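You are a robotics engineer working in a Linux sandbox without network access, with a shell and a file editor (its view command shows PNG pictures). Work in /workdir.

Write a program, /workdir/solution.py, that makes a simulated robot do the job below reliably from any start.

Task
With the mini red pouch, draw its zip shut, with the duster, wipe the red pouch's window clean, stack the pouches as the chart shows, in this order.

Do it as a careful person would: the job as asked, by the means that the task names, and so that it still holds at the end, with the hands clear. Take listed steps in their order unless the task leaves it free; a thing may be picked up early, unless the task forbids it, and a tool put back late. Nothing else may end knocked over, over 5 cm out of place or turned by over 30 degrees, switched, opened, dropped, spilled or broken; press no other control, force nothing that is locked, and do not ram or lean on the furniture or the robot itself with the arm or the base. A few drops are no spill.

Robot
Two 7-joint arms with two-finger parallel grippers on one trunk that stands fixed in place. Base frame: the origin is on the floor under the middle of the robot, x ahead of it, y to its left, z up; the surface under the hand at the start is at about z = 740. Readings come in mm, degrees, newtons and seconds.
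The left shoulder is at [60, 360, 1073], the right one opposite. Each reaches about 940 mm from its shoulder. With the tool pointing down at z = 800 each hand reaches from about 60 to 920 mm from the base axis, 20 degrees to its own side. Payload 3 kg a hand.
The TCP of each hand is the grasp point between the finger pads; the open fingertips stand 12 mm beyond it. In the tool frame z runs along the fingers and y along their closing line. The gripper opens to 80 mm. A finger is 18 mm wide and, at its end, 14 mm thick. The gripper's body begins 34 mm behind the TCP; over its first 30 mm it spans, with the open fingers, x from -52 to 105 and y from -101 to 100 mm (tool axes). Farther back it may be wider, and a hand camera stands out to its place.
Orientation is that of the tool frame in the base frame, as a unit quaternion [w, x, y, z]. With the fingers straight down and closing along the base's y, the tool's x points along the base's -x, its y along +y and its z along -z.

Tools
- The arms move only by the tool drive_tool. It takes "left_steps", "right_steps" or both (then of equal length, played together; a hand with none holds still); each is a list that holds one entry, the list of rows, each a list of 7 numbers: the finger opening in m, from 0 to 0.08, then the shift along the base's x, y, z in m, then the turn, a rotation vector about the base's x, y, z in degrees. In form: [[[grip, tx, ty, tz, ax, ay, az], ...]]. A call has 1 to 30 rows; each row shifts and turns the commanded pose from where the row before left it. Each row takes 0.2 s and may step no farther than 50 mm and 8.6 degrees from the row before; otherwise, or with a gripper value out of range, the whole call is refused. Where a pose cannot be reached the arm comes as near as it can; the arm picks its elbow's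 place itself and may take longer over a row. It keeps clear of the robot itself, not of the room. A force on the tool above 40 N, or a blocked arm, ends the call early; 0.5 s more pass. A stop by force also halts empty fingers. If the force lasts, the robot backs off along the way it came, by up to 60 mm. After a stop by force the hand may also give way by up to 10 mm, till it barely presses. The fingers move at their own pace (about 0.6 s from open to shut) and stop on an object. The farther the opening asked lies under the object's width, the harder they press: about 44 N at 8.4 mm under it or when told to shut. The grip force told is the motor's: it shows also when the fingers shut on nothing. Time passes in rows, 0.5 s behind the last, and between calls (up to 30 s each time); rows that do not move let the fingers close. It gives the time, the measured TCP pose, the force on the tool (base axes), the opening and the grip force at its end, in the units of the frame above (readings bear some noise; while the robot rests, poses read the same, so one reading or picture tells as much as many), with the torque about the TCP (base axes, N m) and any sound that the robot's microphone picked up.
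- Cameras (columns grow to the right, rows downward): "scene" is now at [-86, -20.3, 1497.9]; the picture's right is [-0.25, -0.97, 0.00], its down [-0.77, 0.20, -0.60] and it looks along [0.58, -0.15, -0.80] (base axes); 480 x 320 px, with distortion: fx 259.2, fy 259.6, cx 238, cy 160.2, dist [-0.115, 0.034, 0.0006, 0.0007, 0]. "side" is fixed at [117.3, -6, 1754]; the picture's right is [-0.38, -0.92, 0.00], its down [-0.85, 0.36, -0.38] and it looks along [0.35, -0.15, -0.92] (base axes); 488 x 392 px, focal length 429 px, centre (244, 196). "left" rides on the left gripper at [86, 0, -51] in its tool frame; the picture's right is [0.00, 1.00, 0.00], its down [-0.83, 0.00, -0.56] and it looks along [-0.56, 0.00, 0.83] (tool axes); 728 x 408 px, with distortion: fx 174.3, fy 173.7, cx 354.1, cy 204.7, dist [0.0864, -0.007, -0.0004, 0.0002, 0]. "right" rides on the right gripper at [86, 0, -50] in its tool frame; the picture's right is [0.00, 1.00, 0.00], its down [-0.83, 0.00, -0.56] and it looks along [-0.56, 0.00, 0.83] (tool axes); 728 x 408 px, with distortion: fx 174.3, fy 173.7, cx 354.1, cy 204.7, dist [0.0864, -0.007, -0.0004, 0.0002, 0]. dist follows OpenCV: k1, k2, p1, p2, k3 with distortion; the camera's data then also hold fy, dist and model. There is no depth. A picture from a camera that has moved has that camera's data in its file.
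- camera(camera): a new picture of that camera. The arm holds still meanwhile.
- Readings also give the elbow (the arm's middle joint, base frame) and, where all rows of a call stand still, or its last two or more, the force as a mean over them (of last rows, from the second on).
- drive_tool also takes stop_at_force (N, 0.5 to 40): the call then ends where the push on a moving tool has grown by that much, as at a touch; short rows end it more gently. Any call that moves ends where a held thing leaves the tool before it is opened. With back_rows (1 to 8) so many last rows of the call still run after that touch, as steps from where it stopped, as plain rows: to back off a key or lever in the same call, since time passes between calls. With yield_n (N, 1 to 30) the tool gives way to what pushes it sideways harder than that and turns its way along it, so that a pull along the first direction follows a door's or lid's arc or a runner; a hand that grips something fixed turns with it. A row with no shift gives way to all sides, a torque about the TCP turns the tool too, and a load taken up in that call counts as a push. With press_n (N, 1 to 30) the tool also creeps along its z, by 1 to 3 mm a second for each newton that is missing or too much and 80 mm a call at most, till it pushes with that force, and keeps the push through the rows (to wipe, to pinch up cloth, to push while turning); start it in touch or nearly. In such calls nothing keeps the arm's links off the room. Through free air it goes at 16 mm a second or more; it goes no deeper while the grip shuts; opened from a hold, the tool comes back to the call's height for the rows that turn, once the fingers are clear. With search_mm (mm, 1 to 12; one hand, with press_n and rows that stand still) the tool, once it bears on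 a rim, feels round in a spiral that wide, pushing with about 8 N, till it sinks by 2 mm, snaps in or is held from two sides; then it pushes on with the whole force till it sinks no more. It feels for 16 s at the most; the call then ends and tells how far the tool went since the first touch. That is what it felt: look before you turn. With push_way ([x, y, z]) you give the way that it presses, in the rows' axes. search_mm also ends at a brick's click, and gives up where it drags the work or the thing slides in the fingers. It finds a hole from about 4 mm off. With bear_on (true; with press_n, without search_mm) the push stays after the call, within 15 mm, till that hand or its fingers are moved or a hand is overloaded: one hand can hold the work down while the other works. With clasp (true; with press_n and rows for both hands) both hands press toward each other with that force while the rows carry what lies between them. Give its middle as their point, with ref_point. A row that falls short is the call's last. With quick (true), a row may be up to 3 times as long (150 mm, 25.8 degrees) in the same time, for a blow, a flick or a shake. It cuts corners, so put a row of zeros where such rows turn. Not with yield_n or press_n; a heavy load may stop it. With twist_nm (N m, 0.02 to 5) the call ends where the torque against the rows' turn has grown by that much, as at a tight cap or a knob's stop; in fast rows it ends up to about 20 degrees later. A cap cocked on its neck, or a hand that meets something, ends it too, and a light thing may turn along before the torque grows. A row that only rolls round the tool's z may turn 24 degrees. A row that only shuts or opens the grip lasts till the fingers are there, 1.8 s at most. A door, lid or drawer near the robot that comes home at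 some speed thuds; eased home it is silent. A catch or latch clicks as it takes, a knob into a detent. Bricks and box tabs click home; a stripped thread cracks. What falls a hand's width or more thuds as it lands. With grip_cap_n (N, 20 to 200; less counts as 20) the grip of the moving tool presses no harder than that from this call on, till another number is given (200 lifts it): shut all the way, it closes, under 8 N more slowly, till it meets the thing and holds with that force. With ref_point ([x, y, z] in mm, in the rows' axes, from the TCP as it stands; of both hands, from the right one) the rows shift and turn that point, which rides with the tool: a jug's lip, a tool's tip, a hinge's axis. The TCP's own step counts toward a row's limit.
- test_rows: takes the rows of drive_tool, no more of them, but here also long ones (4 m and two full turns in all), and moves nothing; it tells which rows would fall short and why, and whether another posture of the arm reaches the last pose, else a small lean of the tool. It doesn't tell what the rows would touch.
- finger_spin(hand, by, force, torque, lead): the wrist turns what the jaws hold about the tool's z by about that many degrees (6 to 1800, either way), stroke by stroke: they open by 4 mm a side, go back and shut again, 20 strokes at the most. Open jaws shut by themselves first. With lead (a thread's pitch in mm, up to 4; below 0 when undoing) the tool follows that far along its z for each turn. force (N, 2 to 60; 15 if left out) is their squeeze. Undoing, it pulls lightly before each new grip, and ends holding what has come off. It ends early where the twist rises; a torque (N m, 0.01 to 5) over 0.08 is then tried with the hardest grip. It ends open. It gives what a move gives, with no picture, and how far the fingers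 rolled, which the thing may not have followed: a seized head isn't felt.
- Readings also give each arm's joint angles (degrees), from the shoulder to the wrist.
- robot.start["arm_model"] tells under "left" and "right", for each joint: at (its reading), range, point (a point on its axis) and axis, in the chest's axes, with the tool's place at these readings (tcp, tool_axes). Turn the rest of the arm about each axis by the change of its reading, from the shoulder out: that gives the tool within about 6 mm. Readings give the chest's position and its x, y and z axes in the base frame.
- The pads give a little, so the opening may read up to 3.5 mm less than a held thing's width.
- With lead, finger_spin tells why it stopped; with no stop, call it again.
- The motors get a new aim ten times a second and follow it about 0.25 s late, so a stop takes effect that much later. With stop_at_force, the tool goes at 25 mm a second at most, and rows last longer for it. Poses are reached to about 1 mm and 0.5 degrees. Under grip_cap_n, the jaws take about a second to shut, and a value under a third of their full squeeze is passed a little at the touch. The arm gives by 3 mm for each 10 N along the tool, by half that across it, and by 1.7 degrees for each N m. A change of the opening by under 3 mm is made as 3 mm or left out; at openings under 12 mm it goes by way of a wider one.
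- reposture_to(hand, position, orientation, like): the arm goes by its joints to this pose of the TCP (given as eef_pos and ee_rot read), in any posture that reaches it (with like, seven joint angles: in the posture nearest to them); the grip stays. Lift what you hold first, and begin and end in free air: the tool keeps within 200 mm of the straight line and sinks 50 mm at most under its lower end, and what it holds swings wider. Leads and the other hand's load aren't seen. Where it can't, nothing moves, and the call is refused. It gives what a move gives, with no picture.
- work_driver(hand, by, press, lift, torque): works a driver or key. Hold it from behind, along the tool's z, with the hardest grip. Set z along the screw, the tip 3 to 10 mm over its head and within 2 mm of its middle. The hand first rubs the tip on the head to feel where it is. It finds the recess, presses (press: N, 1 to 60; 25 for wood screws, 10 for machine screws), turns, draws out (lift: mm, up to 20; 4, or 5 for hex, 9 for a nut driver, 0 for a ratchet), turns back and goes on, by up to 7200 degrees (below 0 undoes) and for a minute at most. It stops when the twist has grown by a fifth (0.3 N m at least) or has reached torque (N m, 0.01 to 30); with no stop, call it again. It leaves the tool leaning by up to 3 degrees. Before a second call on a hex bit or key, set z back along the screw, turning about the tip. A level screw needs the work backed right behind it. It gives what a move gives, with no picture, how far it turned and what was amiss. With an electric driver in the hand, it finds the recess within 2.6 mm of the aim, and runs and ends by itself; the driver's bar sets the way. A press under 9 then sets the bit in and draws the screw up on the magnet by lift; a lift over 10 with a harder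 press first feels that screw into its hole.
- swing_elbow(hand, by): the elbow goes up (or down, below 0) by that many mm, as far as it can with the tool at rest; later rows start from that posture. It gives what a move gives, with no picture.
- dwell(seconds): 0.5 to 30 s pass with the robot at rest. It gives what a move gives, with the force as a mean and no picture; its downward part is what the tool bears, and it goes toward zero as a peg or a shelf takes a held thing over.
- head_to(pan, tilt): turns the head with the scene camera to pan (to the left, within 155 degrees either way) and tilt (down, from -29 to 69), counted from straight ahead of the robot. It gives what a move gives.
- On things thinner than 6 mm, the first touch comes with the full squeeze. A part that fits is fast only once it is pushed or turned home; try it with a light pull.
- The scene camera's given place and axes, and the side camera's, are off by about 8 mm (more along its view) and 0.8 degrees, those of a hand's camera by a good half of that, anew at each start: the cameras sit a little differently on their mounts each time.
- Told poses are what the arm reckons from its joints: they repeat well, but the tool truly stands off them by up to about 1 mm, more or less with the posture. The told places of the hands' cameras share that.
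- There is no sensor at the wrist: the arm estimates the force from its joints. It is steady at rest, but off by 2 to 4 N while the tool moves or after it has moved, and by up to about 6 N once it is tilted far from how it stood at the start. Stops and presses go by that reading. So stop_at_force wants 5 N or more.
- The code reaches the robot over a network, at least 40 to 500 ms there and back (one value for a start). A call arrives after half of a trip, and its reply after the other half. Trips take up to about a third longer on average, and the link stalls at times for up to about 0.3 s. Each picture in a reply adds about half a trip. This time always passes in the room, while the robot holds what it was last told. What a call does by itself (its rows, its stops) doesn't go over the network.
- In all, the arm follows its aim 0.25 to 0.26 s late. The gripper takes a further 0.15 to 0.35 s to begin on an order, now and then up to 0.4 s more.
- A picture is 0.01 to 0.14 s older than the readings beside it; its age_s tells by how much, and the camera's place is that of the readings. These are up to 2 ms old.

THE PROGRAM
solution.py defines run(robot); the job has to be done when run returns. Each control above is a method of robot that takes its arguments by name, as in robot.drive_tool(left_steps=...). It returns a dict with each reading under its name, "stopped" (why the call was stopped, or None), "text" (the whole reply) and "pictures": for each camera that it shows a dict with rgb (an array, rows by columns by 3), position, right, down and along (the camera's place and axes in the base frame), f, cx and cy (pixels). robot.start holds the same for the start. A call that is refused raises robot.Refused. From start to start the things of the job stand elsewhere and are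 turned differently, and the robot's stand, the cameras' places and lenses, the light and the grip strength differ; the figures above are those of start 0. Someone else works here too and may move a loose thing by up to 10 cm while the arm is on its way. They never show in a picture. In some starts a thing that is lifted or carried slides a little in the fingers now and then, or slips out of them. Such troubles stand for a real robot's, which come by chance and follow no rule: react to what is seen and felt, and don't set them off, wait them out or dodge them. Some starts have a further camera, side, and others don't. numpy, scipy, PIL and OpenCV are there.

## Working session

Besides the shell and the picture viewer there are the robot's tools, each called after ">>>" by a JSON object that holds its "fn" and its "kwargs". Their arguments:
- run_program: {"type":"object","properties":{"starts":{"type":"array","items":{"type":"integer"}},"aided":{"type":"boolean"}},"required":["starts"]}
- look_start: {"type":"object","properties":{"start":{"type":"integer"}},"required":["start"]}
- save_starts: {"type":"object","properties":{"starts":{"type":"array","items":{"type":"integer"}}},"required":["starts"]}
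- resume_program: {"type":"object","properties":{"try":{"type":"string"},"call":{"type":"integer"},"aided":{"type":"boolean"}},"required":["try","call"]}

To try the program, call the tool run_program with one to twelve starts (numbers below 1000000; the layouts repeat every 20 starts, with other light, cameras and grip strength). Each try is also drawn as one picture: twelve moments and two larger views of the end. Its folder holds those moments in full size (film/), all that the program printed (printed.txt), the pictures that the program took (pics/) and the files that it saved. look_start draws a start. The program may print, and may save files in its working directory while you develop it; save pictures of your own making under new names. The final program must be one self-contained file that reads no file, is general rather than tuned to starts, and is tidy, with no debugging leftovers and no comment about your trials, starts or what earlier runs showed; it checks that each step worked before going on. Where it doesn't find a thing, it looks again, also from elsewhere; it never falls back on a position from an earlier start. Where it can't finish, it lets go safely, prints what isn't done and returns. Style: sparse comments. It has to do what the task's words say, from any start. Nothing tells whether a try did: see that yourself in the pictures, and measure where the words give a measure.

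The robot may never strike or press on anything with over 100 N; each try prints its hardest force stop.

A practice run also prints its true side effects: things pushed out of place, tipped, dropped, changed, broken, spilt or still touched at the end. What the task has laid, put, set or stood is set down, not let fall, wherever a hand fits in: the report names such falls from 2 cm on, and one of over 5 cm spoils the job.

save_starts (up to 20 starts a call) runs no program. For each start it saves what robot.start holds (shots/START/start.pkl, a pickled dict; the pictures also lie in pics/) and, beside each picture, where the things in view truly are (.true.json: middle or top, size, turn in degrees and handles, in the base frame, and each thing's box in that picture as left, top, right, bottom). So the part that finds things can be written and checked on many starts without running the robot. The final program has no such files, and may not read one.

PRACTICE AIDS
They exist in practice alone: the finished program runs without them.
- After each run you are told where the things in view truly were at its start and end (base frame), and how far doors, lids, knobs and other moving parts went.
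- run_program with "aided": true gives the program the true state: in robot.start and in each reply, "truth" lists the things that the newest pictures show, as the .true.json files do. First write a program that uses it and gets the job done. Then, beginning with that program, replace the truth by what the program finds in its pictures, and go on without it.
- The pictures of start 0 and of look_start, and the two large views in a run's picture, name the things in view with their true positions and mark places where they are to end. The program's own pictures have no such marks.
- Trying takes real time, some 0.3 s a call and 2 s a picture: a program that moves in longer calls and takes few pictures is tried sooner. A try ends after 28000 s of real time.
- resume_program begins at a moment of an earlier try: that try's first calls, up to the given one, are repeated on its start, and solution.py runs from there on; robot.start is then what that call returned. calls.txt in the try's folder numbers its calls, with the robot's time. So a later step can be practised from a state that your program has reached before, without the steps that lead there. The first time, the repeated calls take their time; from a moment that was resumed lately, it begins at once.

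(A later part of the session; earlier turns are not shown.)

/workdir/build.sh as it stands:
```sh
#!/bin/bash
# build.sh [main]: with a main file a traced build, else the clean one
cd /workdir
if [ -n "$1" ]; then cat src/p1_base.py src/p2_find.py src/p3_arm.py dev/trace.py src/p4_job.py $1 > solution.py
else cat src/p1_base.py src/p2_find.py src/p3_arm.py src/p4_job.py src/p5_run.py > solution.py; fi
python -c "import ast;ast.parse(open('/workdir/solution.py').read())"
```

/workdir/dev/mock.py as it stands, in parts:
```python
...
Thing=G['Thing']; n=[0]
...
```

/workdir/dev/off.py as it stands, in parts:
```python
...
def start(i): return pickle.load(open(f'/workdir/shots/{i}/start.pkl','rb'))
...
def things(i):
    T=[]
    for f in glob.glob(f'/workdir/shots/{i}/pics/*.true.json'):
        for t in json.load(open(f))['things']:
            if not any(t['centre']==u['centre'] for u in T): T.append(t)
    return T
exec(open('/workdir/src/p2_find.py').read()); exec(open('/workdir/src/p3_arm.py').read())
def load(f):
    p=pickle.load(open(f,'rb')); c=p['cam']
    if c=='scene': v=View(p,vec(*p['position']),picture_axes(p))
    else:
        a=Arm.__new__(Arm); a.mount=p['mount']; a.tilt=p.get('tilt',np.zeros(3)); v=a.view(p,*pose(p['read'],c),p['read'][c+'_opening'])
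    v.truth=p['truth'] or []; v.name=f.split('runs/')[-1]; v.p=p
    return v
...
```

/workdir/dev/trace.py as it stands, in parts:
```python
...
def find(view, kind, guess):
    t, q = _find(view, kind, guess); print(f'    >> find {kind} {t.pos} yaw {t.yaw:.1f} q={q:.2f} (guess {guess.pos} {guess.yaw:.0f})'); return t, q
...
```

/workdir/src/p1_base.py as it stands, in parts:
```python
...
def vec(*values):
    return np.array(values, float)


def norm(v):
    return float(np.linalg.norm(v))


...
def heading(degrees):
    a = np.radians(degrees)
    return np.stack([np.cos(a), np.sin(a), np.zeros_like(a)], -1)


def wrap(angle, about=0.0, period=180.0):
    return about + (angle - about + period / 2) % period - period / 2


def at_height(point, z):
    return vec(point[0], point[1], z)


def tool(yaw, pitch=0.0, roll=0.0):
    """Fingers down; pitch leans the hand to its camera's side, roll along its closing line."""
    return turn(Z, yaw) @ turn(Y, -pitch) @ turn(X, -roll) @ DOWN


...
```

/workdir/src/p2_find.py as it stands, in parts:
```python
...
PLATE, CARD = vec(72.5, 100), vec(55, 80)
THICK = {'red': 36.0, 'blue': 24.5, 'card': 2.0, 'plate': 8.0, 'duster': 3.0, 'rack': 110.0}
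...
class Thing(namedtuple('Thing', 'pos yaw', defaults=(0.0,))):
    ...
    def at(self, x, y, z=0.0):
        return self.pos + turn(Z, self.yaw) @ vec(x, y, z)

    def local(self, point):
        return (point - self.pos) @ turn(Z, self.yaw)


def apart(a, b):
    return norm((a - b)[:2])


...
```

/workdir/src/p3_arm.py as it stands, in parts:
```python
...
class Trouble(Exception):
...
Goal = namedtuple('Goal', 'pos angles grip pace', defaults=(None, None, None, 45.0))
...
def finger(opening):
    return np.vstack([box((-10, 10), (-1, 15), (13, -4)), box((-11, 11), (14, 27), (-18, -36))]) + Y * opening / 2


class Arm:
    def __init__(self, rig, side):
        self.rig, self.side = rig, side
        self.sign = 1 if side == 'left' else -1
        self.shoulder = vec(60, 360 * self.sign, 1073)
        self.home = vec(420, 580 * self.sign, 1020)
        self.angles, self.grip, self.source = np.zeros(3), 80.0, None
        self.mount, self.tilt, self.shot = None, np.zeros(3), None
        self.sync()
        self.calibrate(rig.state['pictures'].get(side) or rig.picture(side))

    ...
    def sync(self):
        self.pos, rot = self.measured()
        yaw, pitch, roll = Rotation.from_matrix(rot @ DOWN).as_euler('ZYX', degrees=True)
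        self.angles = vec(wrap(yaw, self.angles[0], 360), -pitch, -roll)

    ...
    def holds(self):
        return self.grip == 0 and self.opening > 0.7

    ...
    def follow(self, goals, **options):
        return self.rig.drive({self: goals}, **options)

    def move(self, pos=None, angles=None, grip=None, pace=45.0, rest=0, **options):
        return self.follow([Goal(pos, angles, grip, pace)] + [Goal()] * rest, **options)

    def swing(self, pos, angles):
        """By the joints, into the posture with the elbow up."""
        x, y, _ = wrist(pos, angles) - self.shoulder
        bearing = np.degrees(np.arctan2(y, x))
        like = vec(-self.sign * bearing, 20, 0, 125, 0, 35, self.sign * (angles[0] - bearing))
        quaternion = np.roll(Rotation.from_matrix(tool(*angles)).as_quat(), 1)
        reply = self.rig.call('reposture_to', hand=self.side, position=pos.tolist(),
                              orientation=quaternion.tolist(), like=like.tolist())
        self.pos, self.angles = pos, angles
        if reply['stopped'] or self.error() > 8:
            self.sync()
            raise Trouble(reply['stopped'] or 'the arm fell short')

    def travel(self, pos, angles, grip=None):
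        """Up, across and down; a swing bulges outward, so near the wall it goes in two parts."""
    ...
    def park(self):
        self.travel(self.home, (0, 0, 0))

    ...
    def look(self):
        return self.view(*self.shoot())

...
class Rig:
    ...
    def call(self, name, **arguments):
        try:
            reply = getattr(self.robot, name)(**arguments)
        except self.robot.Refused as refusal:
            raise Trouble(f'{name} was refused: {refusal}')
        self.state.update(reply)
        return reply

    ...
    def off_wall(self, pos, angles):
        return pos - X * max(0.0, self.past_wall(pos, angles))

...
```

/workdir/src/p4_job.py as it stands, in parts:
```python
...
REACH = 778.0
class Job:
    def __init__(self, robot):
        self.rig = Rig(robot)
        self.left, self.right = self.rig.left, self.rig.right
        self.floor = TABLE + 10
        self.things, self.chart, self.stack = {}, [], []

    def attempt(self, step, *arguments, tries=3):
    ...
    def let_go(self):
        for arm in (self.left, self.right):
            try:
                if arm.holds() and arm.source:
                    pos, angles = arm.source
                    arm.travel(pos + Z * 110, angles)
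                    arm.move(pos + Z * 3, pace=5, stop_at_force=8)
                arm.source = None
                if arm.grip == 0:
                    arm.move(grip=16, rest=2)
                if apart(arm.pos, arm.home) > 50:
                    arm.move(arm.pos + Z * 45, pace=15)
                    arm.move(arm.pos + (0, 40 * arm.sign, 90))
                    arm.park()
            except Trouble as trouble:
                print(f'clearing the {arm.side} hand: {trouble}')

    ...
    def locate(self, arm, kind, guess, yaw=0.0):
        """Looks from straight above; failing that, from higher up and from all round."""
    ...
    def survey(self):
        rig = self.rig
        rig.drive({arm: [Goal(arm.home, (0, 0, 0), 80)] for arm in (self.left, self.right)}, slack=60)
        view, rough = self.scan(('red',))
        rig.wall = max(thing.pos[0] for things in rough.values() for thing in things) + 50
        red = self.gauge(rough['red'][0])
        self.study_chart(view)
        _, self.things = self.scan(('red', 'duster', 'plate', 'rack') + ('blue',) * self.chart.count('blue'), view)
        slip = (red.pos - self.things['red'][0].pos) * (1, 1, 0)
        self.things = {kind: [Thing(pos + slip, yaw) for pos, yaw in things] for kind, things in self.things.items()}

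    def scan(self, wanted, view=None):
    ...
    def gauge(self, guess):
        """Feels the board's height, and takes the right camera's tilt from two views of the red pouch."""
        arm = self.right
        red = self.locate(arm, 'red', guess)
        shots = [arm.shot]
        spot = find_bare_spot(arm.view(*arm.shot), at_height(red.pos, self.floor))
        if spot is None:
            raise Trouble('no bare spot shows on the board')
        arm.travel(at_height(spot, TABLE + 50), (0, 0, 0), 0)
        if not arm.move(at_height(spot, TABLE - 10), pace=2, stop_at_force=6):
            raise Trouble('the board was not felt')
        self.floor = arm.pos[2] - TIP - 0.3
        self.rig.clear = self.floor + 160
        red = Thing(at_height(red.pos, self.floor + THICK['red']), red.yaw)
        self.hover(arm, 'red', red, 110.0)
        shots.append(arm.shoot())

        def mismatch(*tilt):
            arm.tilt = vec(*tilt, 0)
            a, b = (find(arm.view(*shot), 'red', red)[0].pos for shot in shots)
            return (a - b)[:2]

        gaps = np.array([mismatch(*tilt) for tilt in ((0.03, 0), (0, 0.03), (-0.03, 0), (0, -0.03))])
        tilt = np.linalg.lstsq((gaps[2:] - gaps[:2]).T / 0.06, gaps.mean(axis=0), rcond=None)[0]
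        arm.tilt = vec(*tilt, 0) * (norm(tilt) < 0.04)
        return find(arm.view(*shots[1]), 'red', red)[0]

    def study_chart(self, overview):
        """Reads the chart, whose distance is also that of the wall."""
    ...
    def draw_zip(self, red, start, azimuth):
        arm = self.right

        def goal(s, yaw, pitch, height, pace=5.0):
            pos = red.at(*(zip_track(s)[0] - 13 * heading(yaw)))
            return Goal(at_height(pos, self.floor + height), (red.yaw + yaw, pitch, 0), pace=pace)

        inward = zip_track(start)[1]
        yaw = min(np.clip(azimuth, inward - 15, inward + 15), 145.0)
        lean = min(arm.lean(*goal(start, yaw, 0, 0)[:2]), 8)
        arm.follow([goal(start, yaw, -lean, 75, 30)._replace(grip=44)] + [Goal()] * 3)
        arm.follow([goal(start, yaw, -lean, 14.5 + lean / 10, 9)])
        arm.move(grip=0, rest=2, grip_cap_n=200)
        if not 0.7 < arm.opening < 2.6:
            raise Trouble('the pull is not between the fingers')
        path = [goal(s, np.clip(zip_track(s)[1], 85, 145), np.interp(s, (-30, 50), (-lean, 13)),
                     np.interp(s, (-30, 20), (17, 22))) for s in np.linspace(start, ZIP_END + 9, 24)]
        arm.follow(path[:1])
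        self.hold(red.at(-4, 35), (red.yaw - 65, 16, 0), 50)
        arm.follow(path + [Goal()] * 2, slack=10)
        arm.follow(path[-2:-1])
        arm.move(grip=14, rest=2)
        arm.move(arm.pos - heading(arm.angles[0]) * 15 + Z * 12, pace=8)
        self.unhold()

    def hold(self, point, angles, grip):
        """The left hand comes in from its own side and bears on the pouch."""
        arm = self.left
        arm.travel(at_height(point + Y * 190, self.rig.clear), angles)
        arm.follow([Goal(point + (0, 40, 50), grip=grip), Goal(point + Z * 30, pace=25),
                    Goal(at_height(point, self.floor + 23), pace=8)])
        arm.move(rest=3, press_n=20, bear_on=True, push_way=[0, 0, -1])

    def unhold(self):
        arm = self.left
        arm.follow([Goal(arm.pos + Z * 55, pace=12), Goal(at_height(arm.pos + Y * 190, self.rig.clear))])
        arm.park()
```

```bash
cd /workdir; python - <<'E'
s=open('/workdir/src/p3_arm.py').read()
s=s.replace('''        reply = self.rig.call('reposture_to', hand=self.side, position=pos.tolist(),
                              orientation=quaternion.tolist(), like=like.tolist())
        self.pos, self.angles = pos, angles
''','''        self.pos, self.angles = pos, angles
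        reply = self.rig.call('reposture_to', hand=self.side, position=pos.tolist(),
                              orientation=quaternion.tolist(), like=like.tolist())
''').replace('''            self.sync()
            raise Trouble(reply['stopped'] or''','''            raise Trouble(reply['stopped'] or''')
open('/workdir/src/p3_arm.py','w').write(s)
s=open('/workdir/src/p4_job.py').read()
s=s.replace('''        red = self.gauge(rough['red'][0])
        self.study_chart(view)
''','''        self.study_chart(view)
        red = self.gauge(rough['red'][0])
''').replace('''        slip = (red.pos - self.things['red'][0].pos) * (1, 1, 0)
        self.things = {kind: [Thing(pos + slip, yaw) for pos, yaw in things] for kind, things in self.things.items()}
''','''        bias = np.clip(red.pos - self.things['red'][0].pos, -35, 35)
        self.things = {kind: [Thing(pos + bias, yaw) for pos, yaw in things] for kind, things in self.things.items()}
        self.things['red'] = [red]
''').replace("self.floor + 160","self.floor + 155").replace('''        for arm in (self.left, self.right):
            try:
''','''        for arm in (self.left, self.right):
            arm.sync()
            try:
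''')
s+='''
    # -- the window

    def wipe_window(self):
        arm = self.right
        self.take_duster()
        while self.halves_wiped < 2:
            if self.halves_wiped > self.half_turns:
                self.turn_pouch()
            self.wipe_half()
        pos, angles = arm.source
        arm.travel(pos + Z * 65, angles)
        arm.move(pos + Z * 3, pace=10)
        arm.move(grip=50, rest=1)
        arm.source = None
        arm.move(pos + Z * 90, pace=25)
        self.things['duster'] = [self.locate(arm, 'duster', self.things['duster'][0])]

    def take_duster(self):
        arm = self.right
        for yaw, height, grip in ((0, 14.0, 44), (70, 12.5, 60), (0, 11.5, 70)):
            duster = self.things['duster'][0] = self.locate(arm, 'duster', self.things['duster'][0])
            lean = arm.lean(duster.pos, (yaw, 0, 0))
            pos, angles = at_height(duster.pos, self.floor + height + lean / 10), (yaw, -lean, 0)
            arm.follow([Goal(pos + Z * 70, angles, grip, 25), Goal(pos + Z * 25, pace=20), Goal(pos, pace=7)])
            arm.move(grip=0, rest=2, grip_cap_n=200)
            if arm.holds():
                arm.source = pos, angles
                return arm.move(at_height(pos, self.rig.clear), pace=25)
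        raise Trouble('the duster could not be pinched up')

    def stand_by(self):
        red = self.things['red'][0]
        self.right.travel(at_height(red.at(40, -220), self.rig.clear), (red.yaw + 90, 10, 0))

    def wipe_half(self):
        """Wipes the right half of the window while the left hand holds the other."""
        arm = self.right
        for _ in range(3):
            self.stand_by()
            red = self.things['red'][0] = self.locate(self.left, 'red', self.things['red'][0], -90.0)
            self.hold(red.at(0, 56), (red.yaw - 90, 20, 0), 44)
            angles = (red.yaw + 90, 22, -arm.lean(red.at(-30, -58), (red.yaw + 90, 22, 0)))
            arm.follow([Goal(red.at(0, -60, 100), angles, pace=30), Goal(red.at(0, -35, 70), pace=20),
                        Goal(red.at(0, -35, 3), pace=12)])
            arm.follow([Goal(red.at(x, y, z), pace=17) for x in (0, 15, 30, -15, -30)
                        for y, z in ((-58, 3), (-2, -1), (-58, 3))], slack=10)
            if not arm.holds():
                raise Trouble('the duster has left the fingers')
            arm.move(red.at(0, -70, 120), pace=25)
            self.stand_by()
            self.left.move(self.left.pos + Z * 55, pace=12)
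            self.things['red'] = [self.locate(self.left, 'red', red, -90.0)]
            if apart(self.things['red'][0].at(0, -40), red.at(0, -40)) < 12:
                self.halves_wiped += 1
                return
        raise Trouble('the pouch slides about under the duster')

    def turn_pouch(self):
        """Half a turn under the spread fingers, far enough from the plate for the corners to pass."""
        arm, red, plate = self.left, self.things['red'][0], self.things['plate'][0]
        spot = red.pos
        while norm(np.maximum(abs(plate.local(spot)[:2]) - PLATE, 0)) < 95 and apart(spot, red.pos) < 25:
            spot = spot + Y * 5
        arm.travel(red.pos + Z * 40, (red.yaw, 0, 0), 80)
        arm.follow([Goal(red.pos - Z, pace=10), Goal(), Goal(spot - Z, pace=5), Goal(angles=(-188, 0, 0)), Goal(),
                    Goal(spot + Z * 50, pace=15)])
        self.things['red'] = [Thing(spot)]
        self.half_turns += 1

    # -- the stack

    def build_stack(self):
        self.stack = [('plate', self.attempt(self.locate, self.right, 'plate', self.things['plate'][0]))]
        for kind in self.chart:
            self.attempt(self.add_layer, kind)

    def target(self):
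        """Where the next layer goes: between the plate's middle and that of the top layer."""
        plate, top = self.stack[0][1], self.stack[-1][1]
        yaw = wrap(plate.yaw, -10)
        return Thing(at_height((plate.pos + top.pos) / 2, top.pos[2]), (yaw + wrap(top.yaw, yaw)) / 2)

    def add_layer(self, kind):
        if kind == 'card':
            self.take_card()
            self.lay_card()
        else:
            self.take_pouch(self.right, self.next_pouch(kind))
            self.lay_pouch(self.right, self.target(), THICK[kind])
        pos, yaw = self.target()
        layer = self.locate(self.right, kind, Thing(pos + Z * THICK[kind], yaw))
        print('LAYER', kind, layer.pos - pos, layer.yaw - yaw)
        self.stack.append((kind, layer))
        self.rig.clear = max(self.rig.clear, layer.pos[2] + 60)

    def take_card(self):
        arm = self.right
        card = self.locate(arm, 'rack', self.things['rack'][0])
        pos, angles = card.pos - Z * 13, (card.yaw, 0, 0)
        arm.move(pos + Z * 45, angles, 16, pace=25, rest=3)
        if arm.move(pos, pace=5, stop_at_force=7):
            raise Trouble('a finger met the cards')
        arm.move(pos, angles, 0, rest=5, grip_cap_n=200)
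        if not arm.holds():
            raise Trouble('no card is between the fingers')
        arm.source = pos, angles
        arm.follow([Goal(pos + Z * 30, pace=12), Goal(pos + Z * 130, pace=30)])

    def lay_card(self):
        """Stands the card on its far edge and lets it lean down on the lower finger."""
        arm, (below, _) = self.right, self.stack[-1]
        spot = self.target()
        roll, yaw = 22.0, spot.yaw + 90
        held = tool(yaw, 0, roll)[:, 2] * (2 * CARD[0] - 13)
        arm.travel(at_height(spot.at(42, 0) - held, max(arm.pos[2], spot.pos[2] + 140)), (yaw, 0, roll))
        find(arm.look(), below, self.stack[-1][1])
        foot = self.rig.off_wall(spot.at(42, 0) - held, arm.angles) + held
        arm.follow([Goal(foot - held + Z * 20, pace=25), Goal(foot - held + Z * 2, pace=6)])
        arm.move(grip=80, rest=1)
        arm.source = None
        way = heading(spot.yaw)

        def support(lean, push=0.0):
            angles = (yaw, 0, np.interp(lean, (44, 90), (roll, 12)))
            tip = foot + way * push + 106 * (Z * np.cos(np.radians(lean)) - way * np.sin(np.radians(lean)))
            return Goal(tip - tool(*angles) @ vec(0, 40, -3), angles, pace=6 if push else 9)

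        end, push = (80, 0.1) if below == 'plate' else (87, CARD[0] - spot.local(foot)[0])
        arm.follow([support(lean) for lean in np.linspace(44, end, 11)] + [support(end, push), Goal(), support(end, -9)])

    def next_pouch(self, colour):
        """The nearest pouch of the colour; the left hand brings it over if it is out of reach."""
        pouches, shoulder = self.things[colour], self.right.shoulder
        pouches.sort(key=lambda pouch: apart(pouch.pos, self.stack[0][1].pos))
        if apart(pouches[0].pos - X * 45, shoulder) > REACH and self.vacant:
            self.right.park()
            self.take_pouch(self.left, self.locate(self.left, colour, pouches[0], -90.0))
            self.lay_pouch(self.left, Thing(at_height(self.vacant.pos, self.floor)), THICK[colour])
            self.left.park()
            pouches[0] = self.vacant
        self.vacant = self.locate(self.right, colour, pouches.pop(0), 90.0)
        return self.vacant

    def take_pouch(self, arm, pouch):
        """Pinches the long wall on the robot's side."""
        pouch = Thing(pouch.pos, wrap(pouch.yaw))
        pos, angles = pouch.at(-44.5, 0, -5.5), (pouch.yaw - 90 * arm.sign, 0, 0)
        arm.follow([Goal(pos + Z * 80, angles, 30, 25), Goal(pos + Z * 25, pace=20), Goal(pos, pace=8)])
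        arm.move(grip=0, rest=3, grip_cap_n=20)
        if not arm.holds():
            raise Trouble('the pouch is not between the fingers')
        arm.source = pos, angles
        way = heading(pouch.yaw)
        arm.follow([Goal(pos + way * 10 + Z * 40, pace=10), Goal(pos + way * 20 + Z * 150, pace=18)])

    def lay_pouch(self, arm, spot, thick):
        """It hangs from the fingers, so its far side touches first and it levels out on the way down."""
        pos, angles = spot.at(-46.5, 0, thick - 5.5), (spot.yaw - 90 * arm.sign, 0, 0)
        way, height = heading(spot.yaw), max(arm.pos[2], spot.pos[2] + 140)
        arm.follow([Goal(at_height(arm.pos, height), pace=25), Goal(at_height(pos + way * 12, height), angles, pace=22),
                    Goal(), Goal()])
        arm.look()
        arm.follow([Goal(pos + way * ahead + Z * up, pace=pace)
                    for ahead, up, pace in ((12, 105, 15), (12, 60, 8), (8, 40, 7), (2, 20, 7), (0, 7, 5))])
        arm.move(grip=14, rest=2)
        arm.source = None
        arm.move(pos + Z * 60, pace=12)
'''
s=s.replace('''        self.things, self.chart, self.stack = {}, [], []
''','''        self.things, self.chart, self.stack, self.vacant = {}, [], [], None
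        self.halves_wiped = self.half_turns = 0
''')
s=s.replace('''        """The left hand comes in from its own side and bears on the pouch."""
        arm = self.left
        arm.travel(at_height(point + Y * 190, self.rig.clear), angles)
        arm.follow([Goal(point + (0, 40, 50), grip=grip), Goal(point + Z * 30, pace=25),''','''        arm = self.left
        arm.follow([Goal(point + (0, 40, 60), angles, grip), Goal(point + Z * 30, pace=25),''').replace('''        self.hold(red.at(-4, 35), (red.yaw - 65, 16, 0), 50)
''','''        aside, angles = at_height(red.at(0, 230), self.rig.clear), (red.yaw - 65, 16, 0)
        self.left.travel(aside, angles)
        self.hold(red.at(-4, 35), angles, 50)
''').replace('''        self.unhold()
''','''        self.left.follow([Goal(self.left.pos + Z * 55, pace=12), Goal(aside)])
        self.left.park()
''')
a=s.index('    def unhold'); b=s.index('    # -- the window'); s=s[:a]+s[b:]
open('/workdir/src/p4_job.py','w').write(s)
E
cat > dev/m2.py <<'E'
def run(robot):
    job = Job(robot)
    job.attempt(job.survey, tries=1)
    print(job.floor, job.rig.wall, np.degrees(job.right.tilt).round(2).tolist(), job.chart, job.things)
    for step in (job.shut_zip, job.wipe_window):
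        try: job.attempt(step, tries=1)
        except Trouble: pass
    job.build_stack(); job.let_go()
E
./build.sh dev/m2.py; for s in 0 1 3 4 8; do echo == $s; python dev/mock.py $s 2>&1 | grep -A1 -E '!!|mock time|Error|line ' | grep -v '^--' | cut -c1-130 | awk '!/!!/ || !(p++%6)' | head -30; done
```

```text
== 0
   !! ['hands 13'] [380. -73. 772.] [ 380. -145.  785.]
[59] t=105.4 r=2 wipe_window.wipe_half r [ 380.  -187.5  788. ] a=[ 90  22 -14] e=30.0 F=[0. 0. 0.] o=1.5 g=0.1 q=[-19 -13   1 144
   !! ['hands 3'] [380. -73. 772.] [ 365. -131.  784.]
[60] t=109.7 r=2 wipe_window.wipe_half r [ 350.  -187.5  788. ] a=[ 90  22 -14] e=0.0 F=[0. 0. 0.] o=1.5 g=0.1 q=[-19 -13   1 144 
   !! ['hands 4'] [382. -46. 772.] [ 382. -104.  784.]
[79] t=153.9 r=3 wipe_window.wipe_half r [ 382.  -160.5  788. ] a=[ 90  22 -12] e=30.0 F=[0. 0. 0.] o=1.5 g=0.1 q=[-19 -13   1 144
   !! ['hands 13'] [382. -46. 772.] [ 367. -118.  785.]
[80] t=158.2 r=3 wipe_window.wipe_half r [ 352.  -160.5  788. ] a=[ 90  22 -12] e=0.0 F=[0. 0. 0.] o=1.5 g=0.1 q=[-19 -13   1 144 
[106] t=198.7 r=3 add_layer.lay_card.swing r [ 538.2 -229.   976. ] a=[90  0 22] e=0.0 F=[0. 0. 0.] o=1.5 g=0.1 q=[-19 -13   1 144
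   !! ['hands 2'] [ 380. -136.  905.] [ 538. -229.  932.]
   !! ['hands 1'] [ 380. -136.  905.] [ 538. -229.  849.]
[108] t=201.5 r=3 build_stack.add_layer.lay_card r [ 538.2 -229.   849. ] a=[90  0 22] e=0.0 F=[0. 0. 0.] o=1.5 g=0.1 q=[-19 -13  
[109] t=202.6 r=3 build_stack.add_layer.lay_card r [ 538.2 -229.   849. ] a=[90  0 22] e=0.0 F=[0. 0. 0.] o=80.0 g=0.1 q=[-19 -13 
   !! ['hands 2'] [ 380. -136.  905.] [ 527. -229.  829.]
   !! ['hands 4'] [ 380. -136.  905.] [ 511. -229.  789.]
[110] t=206.3 r=3 build_stack.add_layer.lay_card r [ 500.7 -229.   782.3] a=[90  0 14] e=0.0 F=[0. 0. 0.] o=80.0 g=0.1 q=[-19 -13 
   !! ['hands 1'] [ 380. -136.  905.] [ 501. -229.  823.]
[111] t=207.6 r=3 build_stack.add_layer.locate r [ 500.7 -229.   904. ] a=[90  0 14] e=0.0 F=[0. 0. 0.] o=80.0 g=0.1 q=[-19 -13   
[117] t=216.6 r=3 build_stack.add_layer.take_pouch r [503. -22. 768.] a=[90  0  0] e=0.0 F=[0. 0. 0.] o=30.0 g=0.1 q=[-19 -13   1 
   !! ['hands 10'] [ 380. -136.  905.] [516. -22. 839.]
[119] t=221.2 r=3 build_stack.add_layer.take_pouch r [523. -22. 918.] a=[90  0  0] e=0.0 F=[0. 0. 0.] o=1.5 g=0.1 q=[-19 -13   1 1
   !! ['hands 2'] [ 380. -136.  905.] [ 513. -105.  918.]
   !! ['hands 9'] [ 380. -136.  905.] [ 498. -229.  918.]
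[120] t=224.5 r=3 build_stack.add_layer.lay_pouch r [ 498.5 -228.5  918. ] a=[90  0  0] e=0.0 F=[0. 0. 0.] o=1.5 g=0.1 q=[-19 -13 
   !! ['hands 10'] [ 380. -136.  905.] [ 498. -229.  876.]
   !! ['hands 9'] [ 380. -136.  905.] [ 497. -229.  831.]
   !! ['hands 7'] [ 380. -136.  905.] [ 488. -229.  794.]
[122] t=229.3 r=4 build_stack.add_layer.lay_pouch r [ 486.5 -228.5  785. ] a=[90  0  0] e=0.0 F=[0. 0. 0.] o=1.5 g=0.1 q=[-19 -13 
[123] t=230.6 r=4 build_stack.add_layer.lay_pouch r [ 486.5 -228.5  785. ] a=[90  0  0] e=0.0 F=[0. 0. 0.] o=14.0 g=0.1 q=[-19 -13
   !! ['hands 8'] [ 380. -136.  905.] [ 486. -229.  796.]
== 1
   !! ['hands 3'] [444. -33. 772.] [444. -91. 784.]
[65] t=110.4 r=2 wipe_window.wipe_half r [ 444.5 -147.   788. ] a=[90 22 -1] e=30.0 F=[0. 0. 0.] o=1.5 g=0.0 q=[-11 -12   1 140   
[66] t=114.7 r=2 wipe_window.wipe_half r [ 414.5 -147.   788. ] a=[90 22 -1] e=0.0 F=[0. 0. 0.] o=1.5 g=0.0 q=[-11 -12   1 140   0
   !! ['hands 3'] [446. -31. 772.] [462. -89. 784.]
[86] t=159.0 r=3 wipe_window.wipe_half r [ 446.5 -145.   788. ] a=[90 22  0] e=30.0 F=[0. 0. 0.] o=1.5 g=0.0 q=[-11 -12   1 140   
[87] t=163.3 r=3 wipe_window.wipe_half r [ 416.5 -145.   788. ] a=[90 22  0] e=0.0 F=[0. 0. 0.] o=1.5 g=0.0 q=[-11 -12   1 140   0
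[114] t=205.8 r=4 add_layer.lay_card.swing r [ 648.  -184.3  976. ] a=[93  0 22] e=0.0 F=[0. 0. 0.] o=1.5 g=0.0 q=[-11 -12   1 140
   !! ['hands 8'] [ 444. -118.  904.] [ 648. -184.  932.]
   !! ['hands 3'] [ 444. -118.  904.] [ 648. -184.  849.]
[116] t=208.6 r=4 build_stack.add_layer.lay_card r [ 648.  -184.3  849. ] a=[93  0 22] e=0.0 F=[0. 0. 0.] o=1.5 g=0.0 q=[-11 -12  
[117] t=209.7 r=4 build_stack.add_layer.lay_card r [ 648.  -184.3  849. ] a=[93  0 22] e=0.0 F=[0. 0. 0.] o=80.0 g=0.0 q=[-11 -12 
   !! ['hands 3'] [ 444. -118.  904.] [ 636. -185.  829.]
   !! ['hands 3'] [ 444. -118.  904.] [ 621. -186.  789.]
[118] t=213.4 r=4 build_stack.add_layer.lay_card r [ 610.5 -186.3  782.3] a=[93  0 14] e=0.0 F=[0. 0. 0.] o=80.0 g=0.0 q=[-11 -12 
   !! ['hands 2'] [ 444. -118.  904.] [ 611. -186.  823.]
[119] t=214.7 r=4 build_stack.add_layer.locate r [ 610.5 -186.3  904. ] a=[93  0 14] e=0.0 F=[0. 0. 0.] o=80.0 g=0.0 q=[-11 -12   
[120] t=216.9 r=4 add_layer.locate.swing r [ 617.4 -184.1  907.4] a=[47  0  7] e=0.0 F=[0. 0. 0.] o=80.0 g=0.0 q=[-11 -12   1 140 
[123] t=221.8 r=4 next_pouch.locate.swing r [571.  -63.7 907.4] a=[45  0  0] e=0.0 F=[0. 0. 0.] o=80.0 g=0.0 q=[-11 -12   1 140   
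   !! ['hands 12'] [ 444. -118.  904.] [575.  23. 830.]
[127] t=228.1 r=4 build_stack.add_layer.take_pouch r [575.  23. 768.] a=[90  0  0] e=0.0 F=[0. 0. 0.] o=30.0 g=0.0 q=[-11 -12   1 
   !! ['hands 1'] [ 444. -118.  904.] [ 615. -144.  918.]
[130] t=236.0 r=4 build_stack.add_layer.lay_pouch r [ 620.1 -185.8  918. ] a=[93  0  0] e=0.0 F=[0. 0. 0.] o=1.5 g=0.0 q=[-11 -12 
   !! ['hands 8'] [ 444. -118.  904.] [ 620. -186.  895.]
[132] t=240.8 r=4 build_stack.add_layer.lay_pouch r [ 608.1 -186.5  785. ] a=[93  0  0] e=0.0 F=[0. 0. 0.] o=1.5 g=0.0 q=[-11 -12 
   !! ['hands 8'] [ 444. -118.  904.] [ 608. -187.  871.]
[135] t=244.9 r=4 build_stack.add_layer.locate r [ 608.1 -186.5  904. ] a=[93  0  0] e=0.0 F=[0. 0. 0.] o=14.0 g=0.0 q=[-11 -12   
[136] t=247.1 r=4 add_layer.locate.swing r [ 606.5 -183.9  904. ] a=[47  0  0] e=0.0 F=[0. 0. 0.] o=14.0 g=0.0 q=[-11 -12   1 140 
[148] t=267.5 r=4 add_layer.lay_card.swing r [ 648.  -183.5  976. ] a=[93  0 22] e=0.0 F=[0. 0. 0.] o=1.5 g=0.0 q=[-11 -12   1 140
   !! ['hands 7'] [ 444. -118.  904.] [ 648. -184.  914.]
[150] t=270.1 r=4 build_stack.add_layer.lay_card r [ 648.  -183.5  875.4] a=[93  0 22] e=0.0 F=[0. 0. 0.] o=1.5 g=0.0 q=[-11 -12  
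== 3
   !! ['hands 3'] [ 418. -114.  772.] [ 418. -172.  784.]
[59] t=105.0 r=2 wipe_window.wipe_half r [ 417.5 -228.   788. ] a=[90 22 -8] e=30.0 F=[0. 0. 0.] o=1.5 g=0.1 q=[-22 -37   0 158   
   !! ['hands 14'] [ 418. -114.  772.] [ 388. -186.  785.]
[60] t=109.3 r=2 wipe_window.wipe_half r [ 387.5 -228.   788. ] a=[90 22 -8] e=0.0 F=[0. 0. 0.] o=1.5 g=0.1 q=[-22 -37   0 158   0
[81] t=154.5 r=3 wipe_window.wipe_half r [ 419.5 -226.   788. ] a=[90 22 -7] e=30.0 F=[0. 0. 0.] o=1.5 g=0.1 q=[-22 -37   0 158   
   !! ['hands 14'] [ 420. -112.  772.] [ 404. -184.  785.]
[82] t=158.8 r=3 wipe_window.wipe_half r [ 389.5 -226.   788. ] a=[90 22 -7] e=0.0 F=[0. 0. 0.] o=1.5 g=0.1 q=[-22 -37   0 158   0
[108] t=199.3 r=3 add_layer.lay_card.swing r [ 595.2 -293.1  976. ] a=[16  0 22] e=0.0 F=[0. 0. 0.] o=1.5 g=0.1 q=[-22 -37   0 158
   !! ['hands 11'] [ 414. -196.  902.] [ 595. -293.  932.]
   !! ['hands 7'] [ 414. -196.  902.] [ 595. -293.  849.]
[110] t=202.1 r=3 build_stack.add_layer.lay_card r [ 595.2 -293.1  849. ] a=[16  0 22] e=0.0 F=[0. 0. 0.] o=1.5 g=0.1 q=[-22 -37  
[111] t=203.2 r=3 build_stack.add_layer.lay_card r [ 595.2 -293.1  849. ] a=[16  0 22] e=0.0 F=[0. 0. 0.] o=80.0 g=0.1 q=[-22 -37 
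   !! ['hands 4'] [ 414. -196.  902.] [ 592. -282.  829.]
   !! ['hands 3'] [ 414. -196.  902.] [ 588. -267.  789.]
[112] t=206.9 r=4 build_stack.add_layer.lay_card r [ 585.1 -256.9  782.3] a=[16  0 14] e=0.0 F=[0. 0. 0.] o=80.0 g=0.1 q=[-22 -37 
   !! ['hands 2'] [ 414. -196.  902.] [ 585. -257.  823.]
[113] t=208.2 r=4 build_stack.add_layer.locate r [ 585.1 -256.9  904. ] a=[16  0 14] e=0.0 F=[0. 0. 0.] o=80.0 g=0.1 q=[-22 -37   
[119] t=217.2 r=4 build_stack.add_layer.take_pouch r [543.5 -58.  768. ] a=[90  0  0] e=0.0 F=[0. 0. 0.] o=30.0 g=0.1 q=[-22 -37  
   !! ['hands 4'] [ 414. -196.  902.] [568. -97. 918.]
   !! ['hands 2'] [ 414. -196.  902.] [ 581. -215.  918.]
[122] t=225.1 r=4 build_stack.add_layer.lay_pouch r [ 584.9 -253.9  918. ] a=[16  0  0] e=0.0 F=[0. 0. 0.] o=1.5 g=0.1 q=[-22 -37 
   !! ['hands 9'] [ 414. -196.  902.] [ 585. -254.  895.]
   !! ['hands 13'] [ 414. -196.  902.] [ 585. -254.  846.]
   !! ['hands 12'] [ 414. -196.  902.] [ 582. -243.  789.]
[124] t=229.9 r=4 build_stack.add_layer.lay_pouch r [ 581.7 -242.4  785. ] a=[16  0  0] e=0.0 F=[0. 0. 0.] o=1.5 g=0.1 q=[-22 -37 
[125] t=231.2 r=4 build_stack.add_layer.lay_pouch r [ 581.7 -242.4  785. ] a=[16  0  0] e=0.0 F=[0. 0. 0.] o=14.0 g=0.1 q=[-22 -37
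   !! ['hands 12'] [ 414. -196.  902.] [ 582. -242.  806.]
[126] t=232.9 r=4 build_stack.add_layer.lay_pouch r [ 581.7 -242.4  838. ] a=[16  0  0] e=0.0 F=[0. 0. 0.] o=14.0 g=0.1 q=[-22 -37
[127] t=234.0 r=4 build_stack.add_layer.locate r [ 581.7 -242.4  904. ] a=[16  0  0] e=0.0 F=[0. 0. 0.] o=14.0 g=0.1 q=[-22 -37   
   !! ['hands 13'] [ 414. -196.  902.] [ 596. -292.  955.]
== 4
   !! ['hands 3'] [600. -30. 772.] [600. -88. 784.]
[59] t=104.0 r=2 wipe_window.wipe_half r [ 600.5 -144.   788. ] a=[90 22  0] e=30.0 F=[0. 0. 0.] o=1.5 g=0.1 q=[ -9 -15   0 137   
[60] t=108.3 r=2 wipe_window.wipe_half r [ 570.5 -144.   788. ] a=[90 22  0] e=0.0 F=[0. 0. 0.] o=1.5 g=0.1 q=[ -9 -15   0 137   0
   !! ['hands 3'] [602.  -3. 772.] [618. -61. 784.]
[79] t=152.5 r=3 wipe_window.wipe_half r [ 602.5 -117.   788. ] a=[90 22  0] e=30.0 F=[0. 0. 0.] o=1.5 g=0.1 q=[ -9 -15   0 137   
[80] t=156.8 r=3 wipe_window.wipe_half r [ 572.5 -117.   788. ] a=[90 22  0] e=0.0 F=[0. 0. 0.] o=1.5 g=0.1 q=[ -9 -15   0 137   0
   !! ['hands 10'] [603. -86. 907.] [ 765. -192.  911.]
[108] t=200.1 r=3 build_stack.add_layer.lay_card r [ 764.7 -191.5  848.9] a=[90  0 22] e=0.0 F=[0. 0. 0.] o=1.5 g=0.1 q=[ -9 -15  
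   !! ['hands 10'] [603. -86. 907.] [ 765. -192.  849.]
[109] t=201.2 r=3 build_stack.add_layer.lay_card r [ 764.7 -191.5  848.9] a=[90  0 22] e=0.0 F=[0. 0. 0.] o=80.0 g=0.1 q=[ -9 -15 
   !! ['hands 11'] [603. -86. 907.] [ 750. -192.  823.]
[110] t=204.9 r=3 build_stack.add_layer.lay_card r [ 727.2 -191.5  782.3] a=[90  0 14] e=0.0 F=[0. 0. 0.] o=80.0 g=0.1 q=[ -9 -15 
   !! ['hands 10'] [603. -86. 907.] [ 727. -192.  823.]
[111] t=206.2 r=3 build_stack.add_layer.locate r [ 727.2 -191.5  904. ] a=[90  0 14] e=0.0 F=[0. 0. 0.] o=80.0 g=0.1 q=[ -9 -15   
[114] t=211.1 r=3 next_pouch.locate.swing r [722.9 -68.7 914.1] a=[45  0  0] e=0.0 F=[0. 0. 0.] o=80.0 g=0.1 q=[ -9 -15   0 137   
[118] t=217.4 r=3 build_stack.add_layer.take_pouch r [731.  23. 768.] a=[90  0  0] e=0.0 F=[0. 0. 0.] o=30.0 g=0.1 q=[ -9 -15   0 
   !! ['hands 5'] [603. -86. 907.] [746. -20. 918.]
   !! ['hands 0'] [603. -86. 907.] [ 730. -148.  918.]
[121] t=225.3 r=4 build_stack.add_layer.lay_pouch r [ 725. -191.  918.] a=[90  0  0] e=0.0 F=[0. 0. 0.] o=1.5 g=0.1 q=[ -9 -15   0
   !! ['hands 10'] [603. -86. 907.] [ 765. -191.  887.]
[138] t=254.3 r=4 build_stack.add_layer.lay_card r [ 765.4 -190.8  875.4] a=[90  0 22] e=0.0 F=[0. 0. 0.] o=1.5 g=0.1 q=[ -9 -15  
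[139] t=255.4 r=4 build_stack.add_layer.lay_card r [ 765.4 -190.8  875.4] a=[90  0 22] e=0.0 F=[0. 0. 0.] o=80.0 g=0.1 q=[ -9 -15 
   !! ['hands 10'] [603. -86. 907.] [ 761. -191.  866.]
   !! ['hands 13'] [603. -86. 907.] [ 739. -191.  820.]
[140] t=259.9 r=4 build_stack.add_layer.lay_card r [ 726.6 -190.8  794.9] a=[90  0 13] e=0.0 F=[0. 0. 0.] o=80.0 g=0.1 q=[ -9 -15 
[141] t=261.2 r=4 build_stack.add_layer.locate r [ 726.6 -190.8  904. ] a=[90  0 13] e=0.0 F=[0. 0. 0.] o=80.0 g=0.1 q=[ -9 -15   
mock time 428.29999999999114 pictures 43
== 8
   !! ['hands 14'] [387. -27. 772.] [388. -99. 785.]
[63] t=108.0 r=2 wipe_window.wipe_half r [ 387.5 -141.   788. ] a=[ 90  22 -10] e=30.0 F=[0. 0. 0.] o=1.5 g=0.1 q=[-13 -22   0 140
   !! ['hands 2'] [387. -27. 772.] [372. -85. 784.]
[64] t=112.3 r=2 wipe_window.wipe_half r [ 357.5 -141.   788. ] a=[ 90  22 -10] e=0.0 F=[0. 0. 0.] o=1.5 g=0.1 q=[-13 -22   0 140 
   !! ['hands 3'] [389. -25. 772.] [390. -83. 784.]
[84] t=156.6 r=3 wipe_window.wipe_half r [ 389.5 -139.   788. ] a=[ 90  22 -10] e=30.0 F=[0. 0. 0.] o=1.5 g=0.1 q=[-13 -22   0 140
   !! ['hands 13'] [389. -25. 772.] [374. -97. 785.]
[85] t=160.9 r=3 wipe_window.wipe_half r [ 359.5 -139.   788. ] a=[ 90  22 -10] e=0.0 F=[0. 0. 0.] o=1.5 g=0.1 q=[-13 -22   0 140 
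[111] t=201.2 r=3 add_layer.lay_card.swing r [ 566.5 -194.   976. ] a=[45  0 22] e=0.0 F=[0. 0. 0.] o=1.5 g=0.1 q=[-13 -22   0 140
   !! ['hands 1'] [ 390. -109.  904.] [ 567. -194.  932.]
   !! ['hands 1'] [ 390. -109.  904.] [ 567. -194.  849.]
[113] t=204.0 r=3 build_stack.add_layer.lay_card r [ 566.5 -194.   849. ] a=[45  0 22] e=0.0 F=[0. 0. 0.] o=1.5 g=0.1 q=[-13 -22  
[114] t=205.1 r=3 build_stack.add_layer.lay_card r [ 566.5 -194.   849. ] a=[45  0 22] e=0.0 F=[0. 0. 0.] o=80.0 g=0.1 q=[-13 -22 
   !! ['hands 2'] [ 390. -109.  904.] [ 558. -186.  829.]
   !! ['hands 2'] [ 390. -109.  904.] [ 547. -175.  789.]
[115] t=208.8 r=3 build_stack.add_layer.lay_card r [ 540.  -167.5  782.3] a=[45  0 14] e=0.0 F=[0. 0. 0.] o=80.0 g=0.1 q=[-13 -22 
   !! ['hands 0'] [ 390. -109.  904.] [ 540. -168.  823.]
[116] t=210.1 r=3 build_stack.add_layer.locate r [ 540.  -167.5  904. ] a=[45  0 14] e=0.0 F=[0. 0. 0.] o=80.0 g=0.1 q=[-13 -22   
[119] t=215.0 r=3 next_pouch.locate.swing r [530.2 -67.5 910.3] a=[45  0  0] e=0.0 F=[0. 0. 0.] o=80.0 g=0.1 q=[-13 -22   0 140   
[123] t=221.3 r=3 build_stack.add_layer.take_pouch r [516.5  27.5 768. ] a=[90  0  0] e=0.0 F=[0. 0. 0.] o=30.0 g=0.1 q=[-13 -22  
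   !! ['hands 14'] [ 390. -109.  904.] [529.  27. 839.]
[125] t=225.9 r=4 build_stack.add_layer.take_pouch r [536.5  27.5 918. ] a=[90  0  0] e=0.0 F=[0. 0. 0.] o=1.5 g=0.1 q=[-13 -22   
   !! ['hands 1'] [ 390. -109.  904.] [ 538. -101.  918.]
[126] t=229.0 r=4 build_stack.add_layer.lay_pouch r [ 538.6 -165.1  918. ] a=[45  0  0] e=0.0 F=[0. 0. 0.] o=1.5 g=0.1 q=[-13 -22 
   !! ['hands 3'] [ 390. -109.  904.] [ 539. -165.  906.]
   !! ['hands 2'] [ 390. -109.  904.] [ 539. -165.  853.]
   !! ['hands 1'] [ 390. -109.  904.] [ 534. -161.  811.]
[128] t=233.8 r=4 build_stack.add_layer.lay_pouch r [ 530.1 -156.6  785. ] a=[45  0  0] e=0.0 F=[0. 0. 0.] o=1.5 g=0.1 q=[-13 -22 
   !! ['hands 1'] [ 390. -109.  904.] [ 530. -157.  785.]
[129] t=235.1 r=4 build_stack.add_layer.lay_pouch r [ 530.1 -156.6  785. ] a=[45  0  0] e=0.0 F=[0. 0. 0.] o=14.0 g=0.1 q=[-13 -22
```

```bash
cd /workdir; python - <<'E'
s=open('/workdir/src/p4_job.py').read()
s=s.replace('''            self.wipe_half()
''','''            self.wipe_half()
        self.left.park()
''').replace("red.at(0, 56)","red.at(0, 60)").replace("(red.yaw + 90, 22, -arm.lean(red.at(-30, -58), (red.yaw + 90, 22, 0)))","(red.yaw + 90, 28, -arm.lean(red.at(-30, -58), (red.yaw + 90, 28, 0)))").replace("((-58, 3), (-2, -1), (-58, 3))","((-58, 3), (0, -1), (-58, 3))")
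open('/workdir/src/p4_job.py','w').write(s)
E
cat > dev/mk.py <<'E'
# mk.py "zw:0,3" "s:20,21" -> dev/m3.py, which picks the steps by start
import sys,pickle
M={}
for a in sys.argv[1:]:
    m,l=a.split(':')
    for i in l.split(','): M[pickle.load(open(f'/workdir/shots/{i}/start.pkl','rb'))['left_eef_pos'][0]]=m
open('/workdir/dev/m3.py','w').write(f'''
def run(robot):
    mode = {M}.get(robot.start['left_eef_pos'][0], 'zws')
    job = Job(robot)
    try:
        job.attempt(job.survey, tries=1)
        print('SURVEY', job.floor, job.rig.wall, np.degrees(job.right.tilt).round(2).tolist(), job.chart, {{k: [t.pos for t in v] for k, v in job.things.items()}})
        for k, step in (('z', job.shut_zip), ('w', job.wipe_window)):
            try:
                if k in mode: job.attempt(step, tries=2)
            except Trouble: pass
        if 's' in mode: job.build_stack(); job.let_go()
    except Trouble as e: print('END', e)
''')
E
python dev/mk.py zw:0,3,4,8,11,16 s:20,21,23,24,28,12; ./build.sh dev/m3.py; for s in 0 21 23 9; do echo == $s; python dev/mock.py $s 2>&1 | grep -E '!!|mock time|Error|line ' | cut -d']' -f1 | sort | uniq -c | tr '\n' ' '; echo; done
```

```text
== 0
      1    !! ['hands 10', 'right body z 759'       1    !! ['hands 10', 'right body z 760'       1    !! ['hands 12', 'right body z 759'       1    !! ['hands 12', 'right body z 760'       2    !! ['hands 7', 'right body z 759'       2    !! ['hands 8', 'right body z 760'       1    !! ['right body z 759'      11    !! ['right body z 760'      20    !! ['right body z 761'      20    !! ['right body z 762'      24    !! ['right body z 763'      14    !! ['right body z 764'       1 mock time 183.399999999999 pictures 16 
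== 21
      1 mock time 250.09999999999678 pictures 31 
== 23
      1 mock time 254.89999999999662 pictures 31 
== 9
      1 mock time 36.59999999999998 pictures 10 
```

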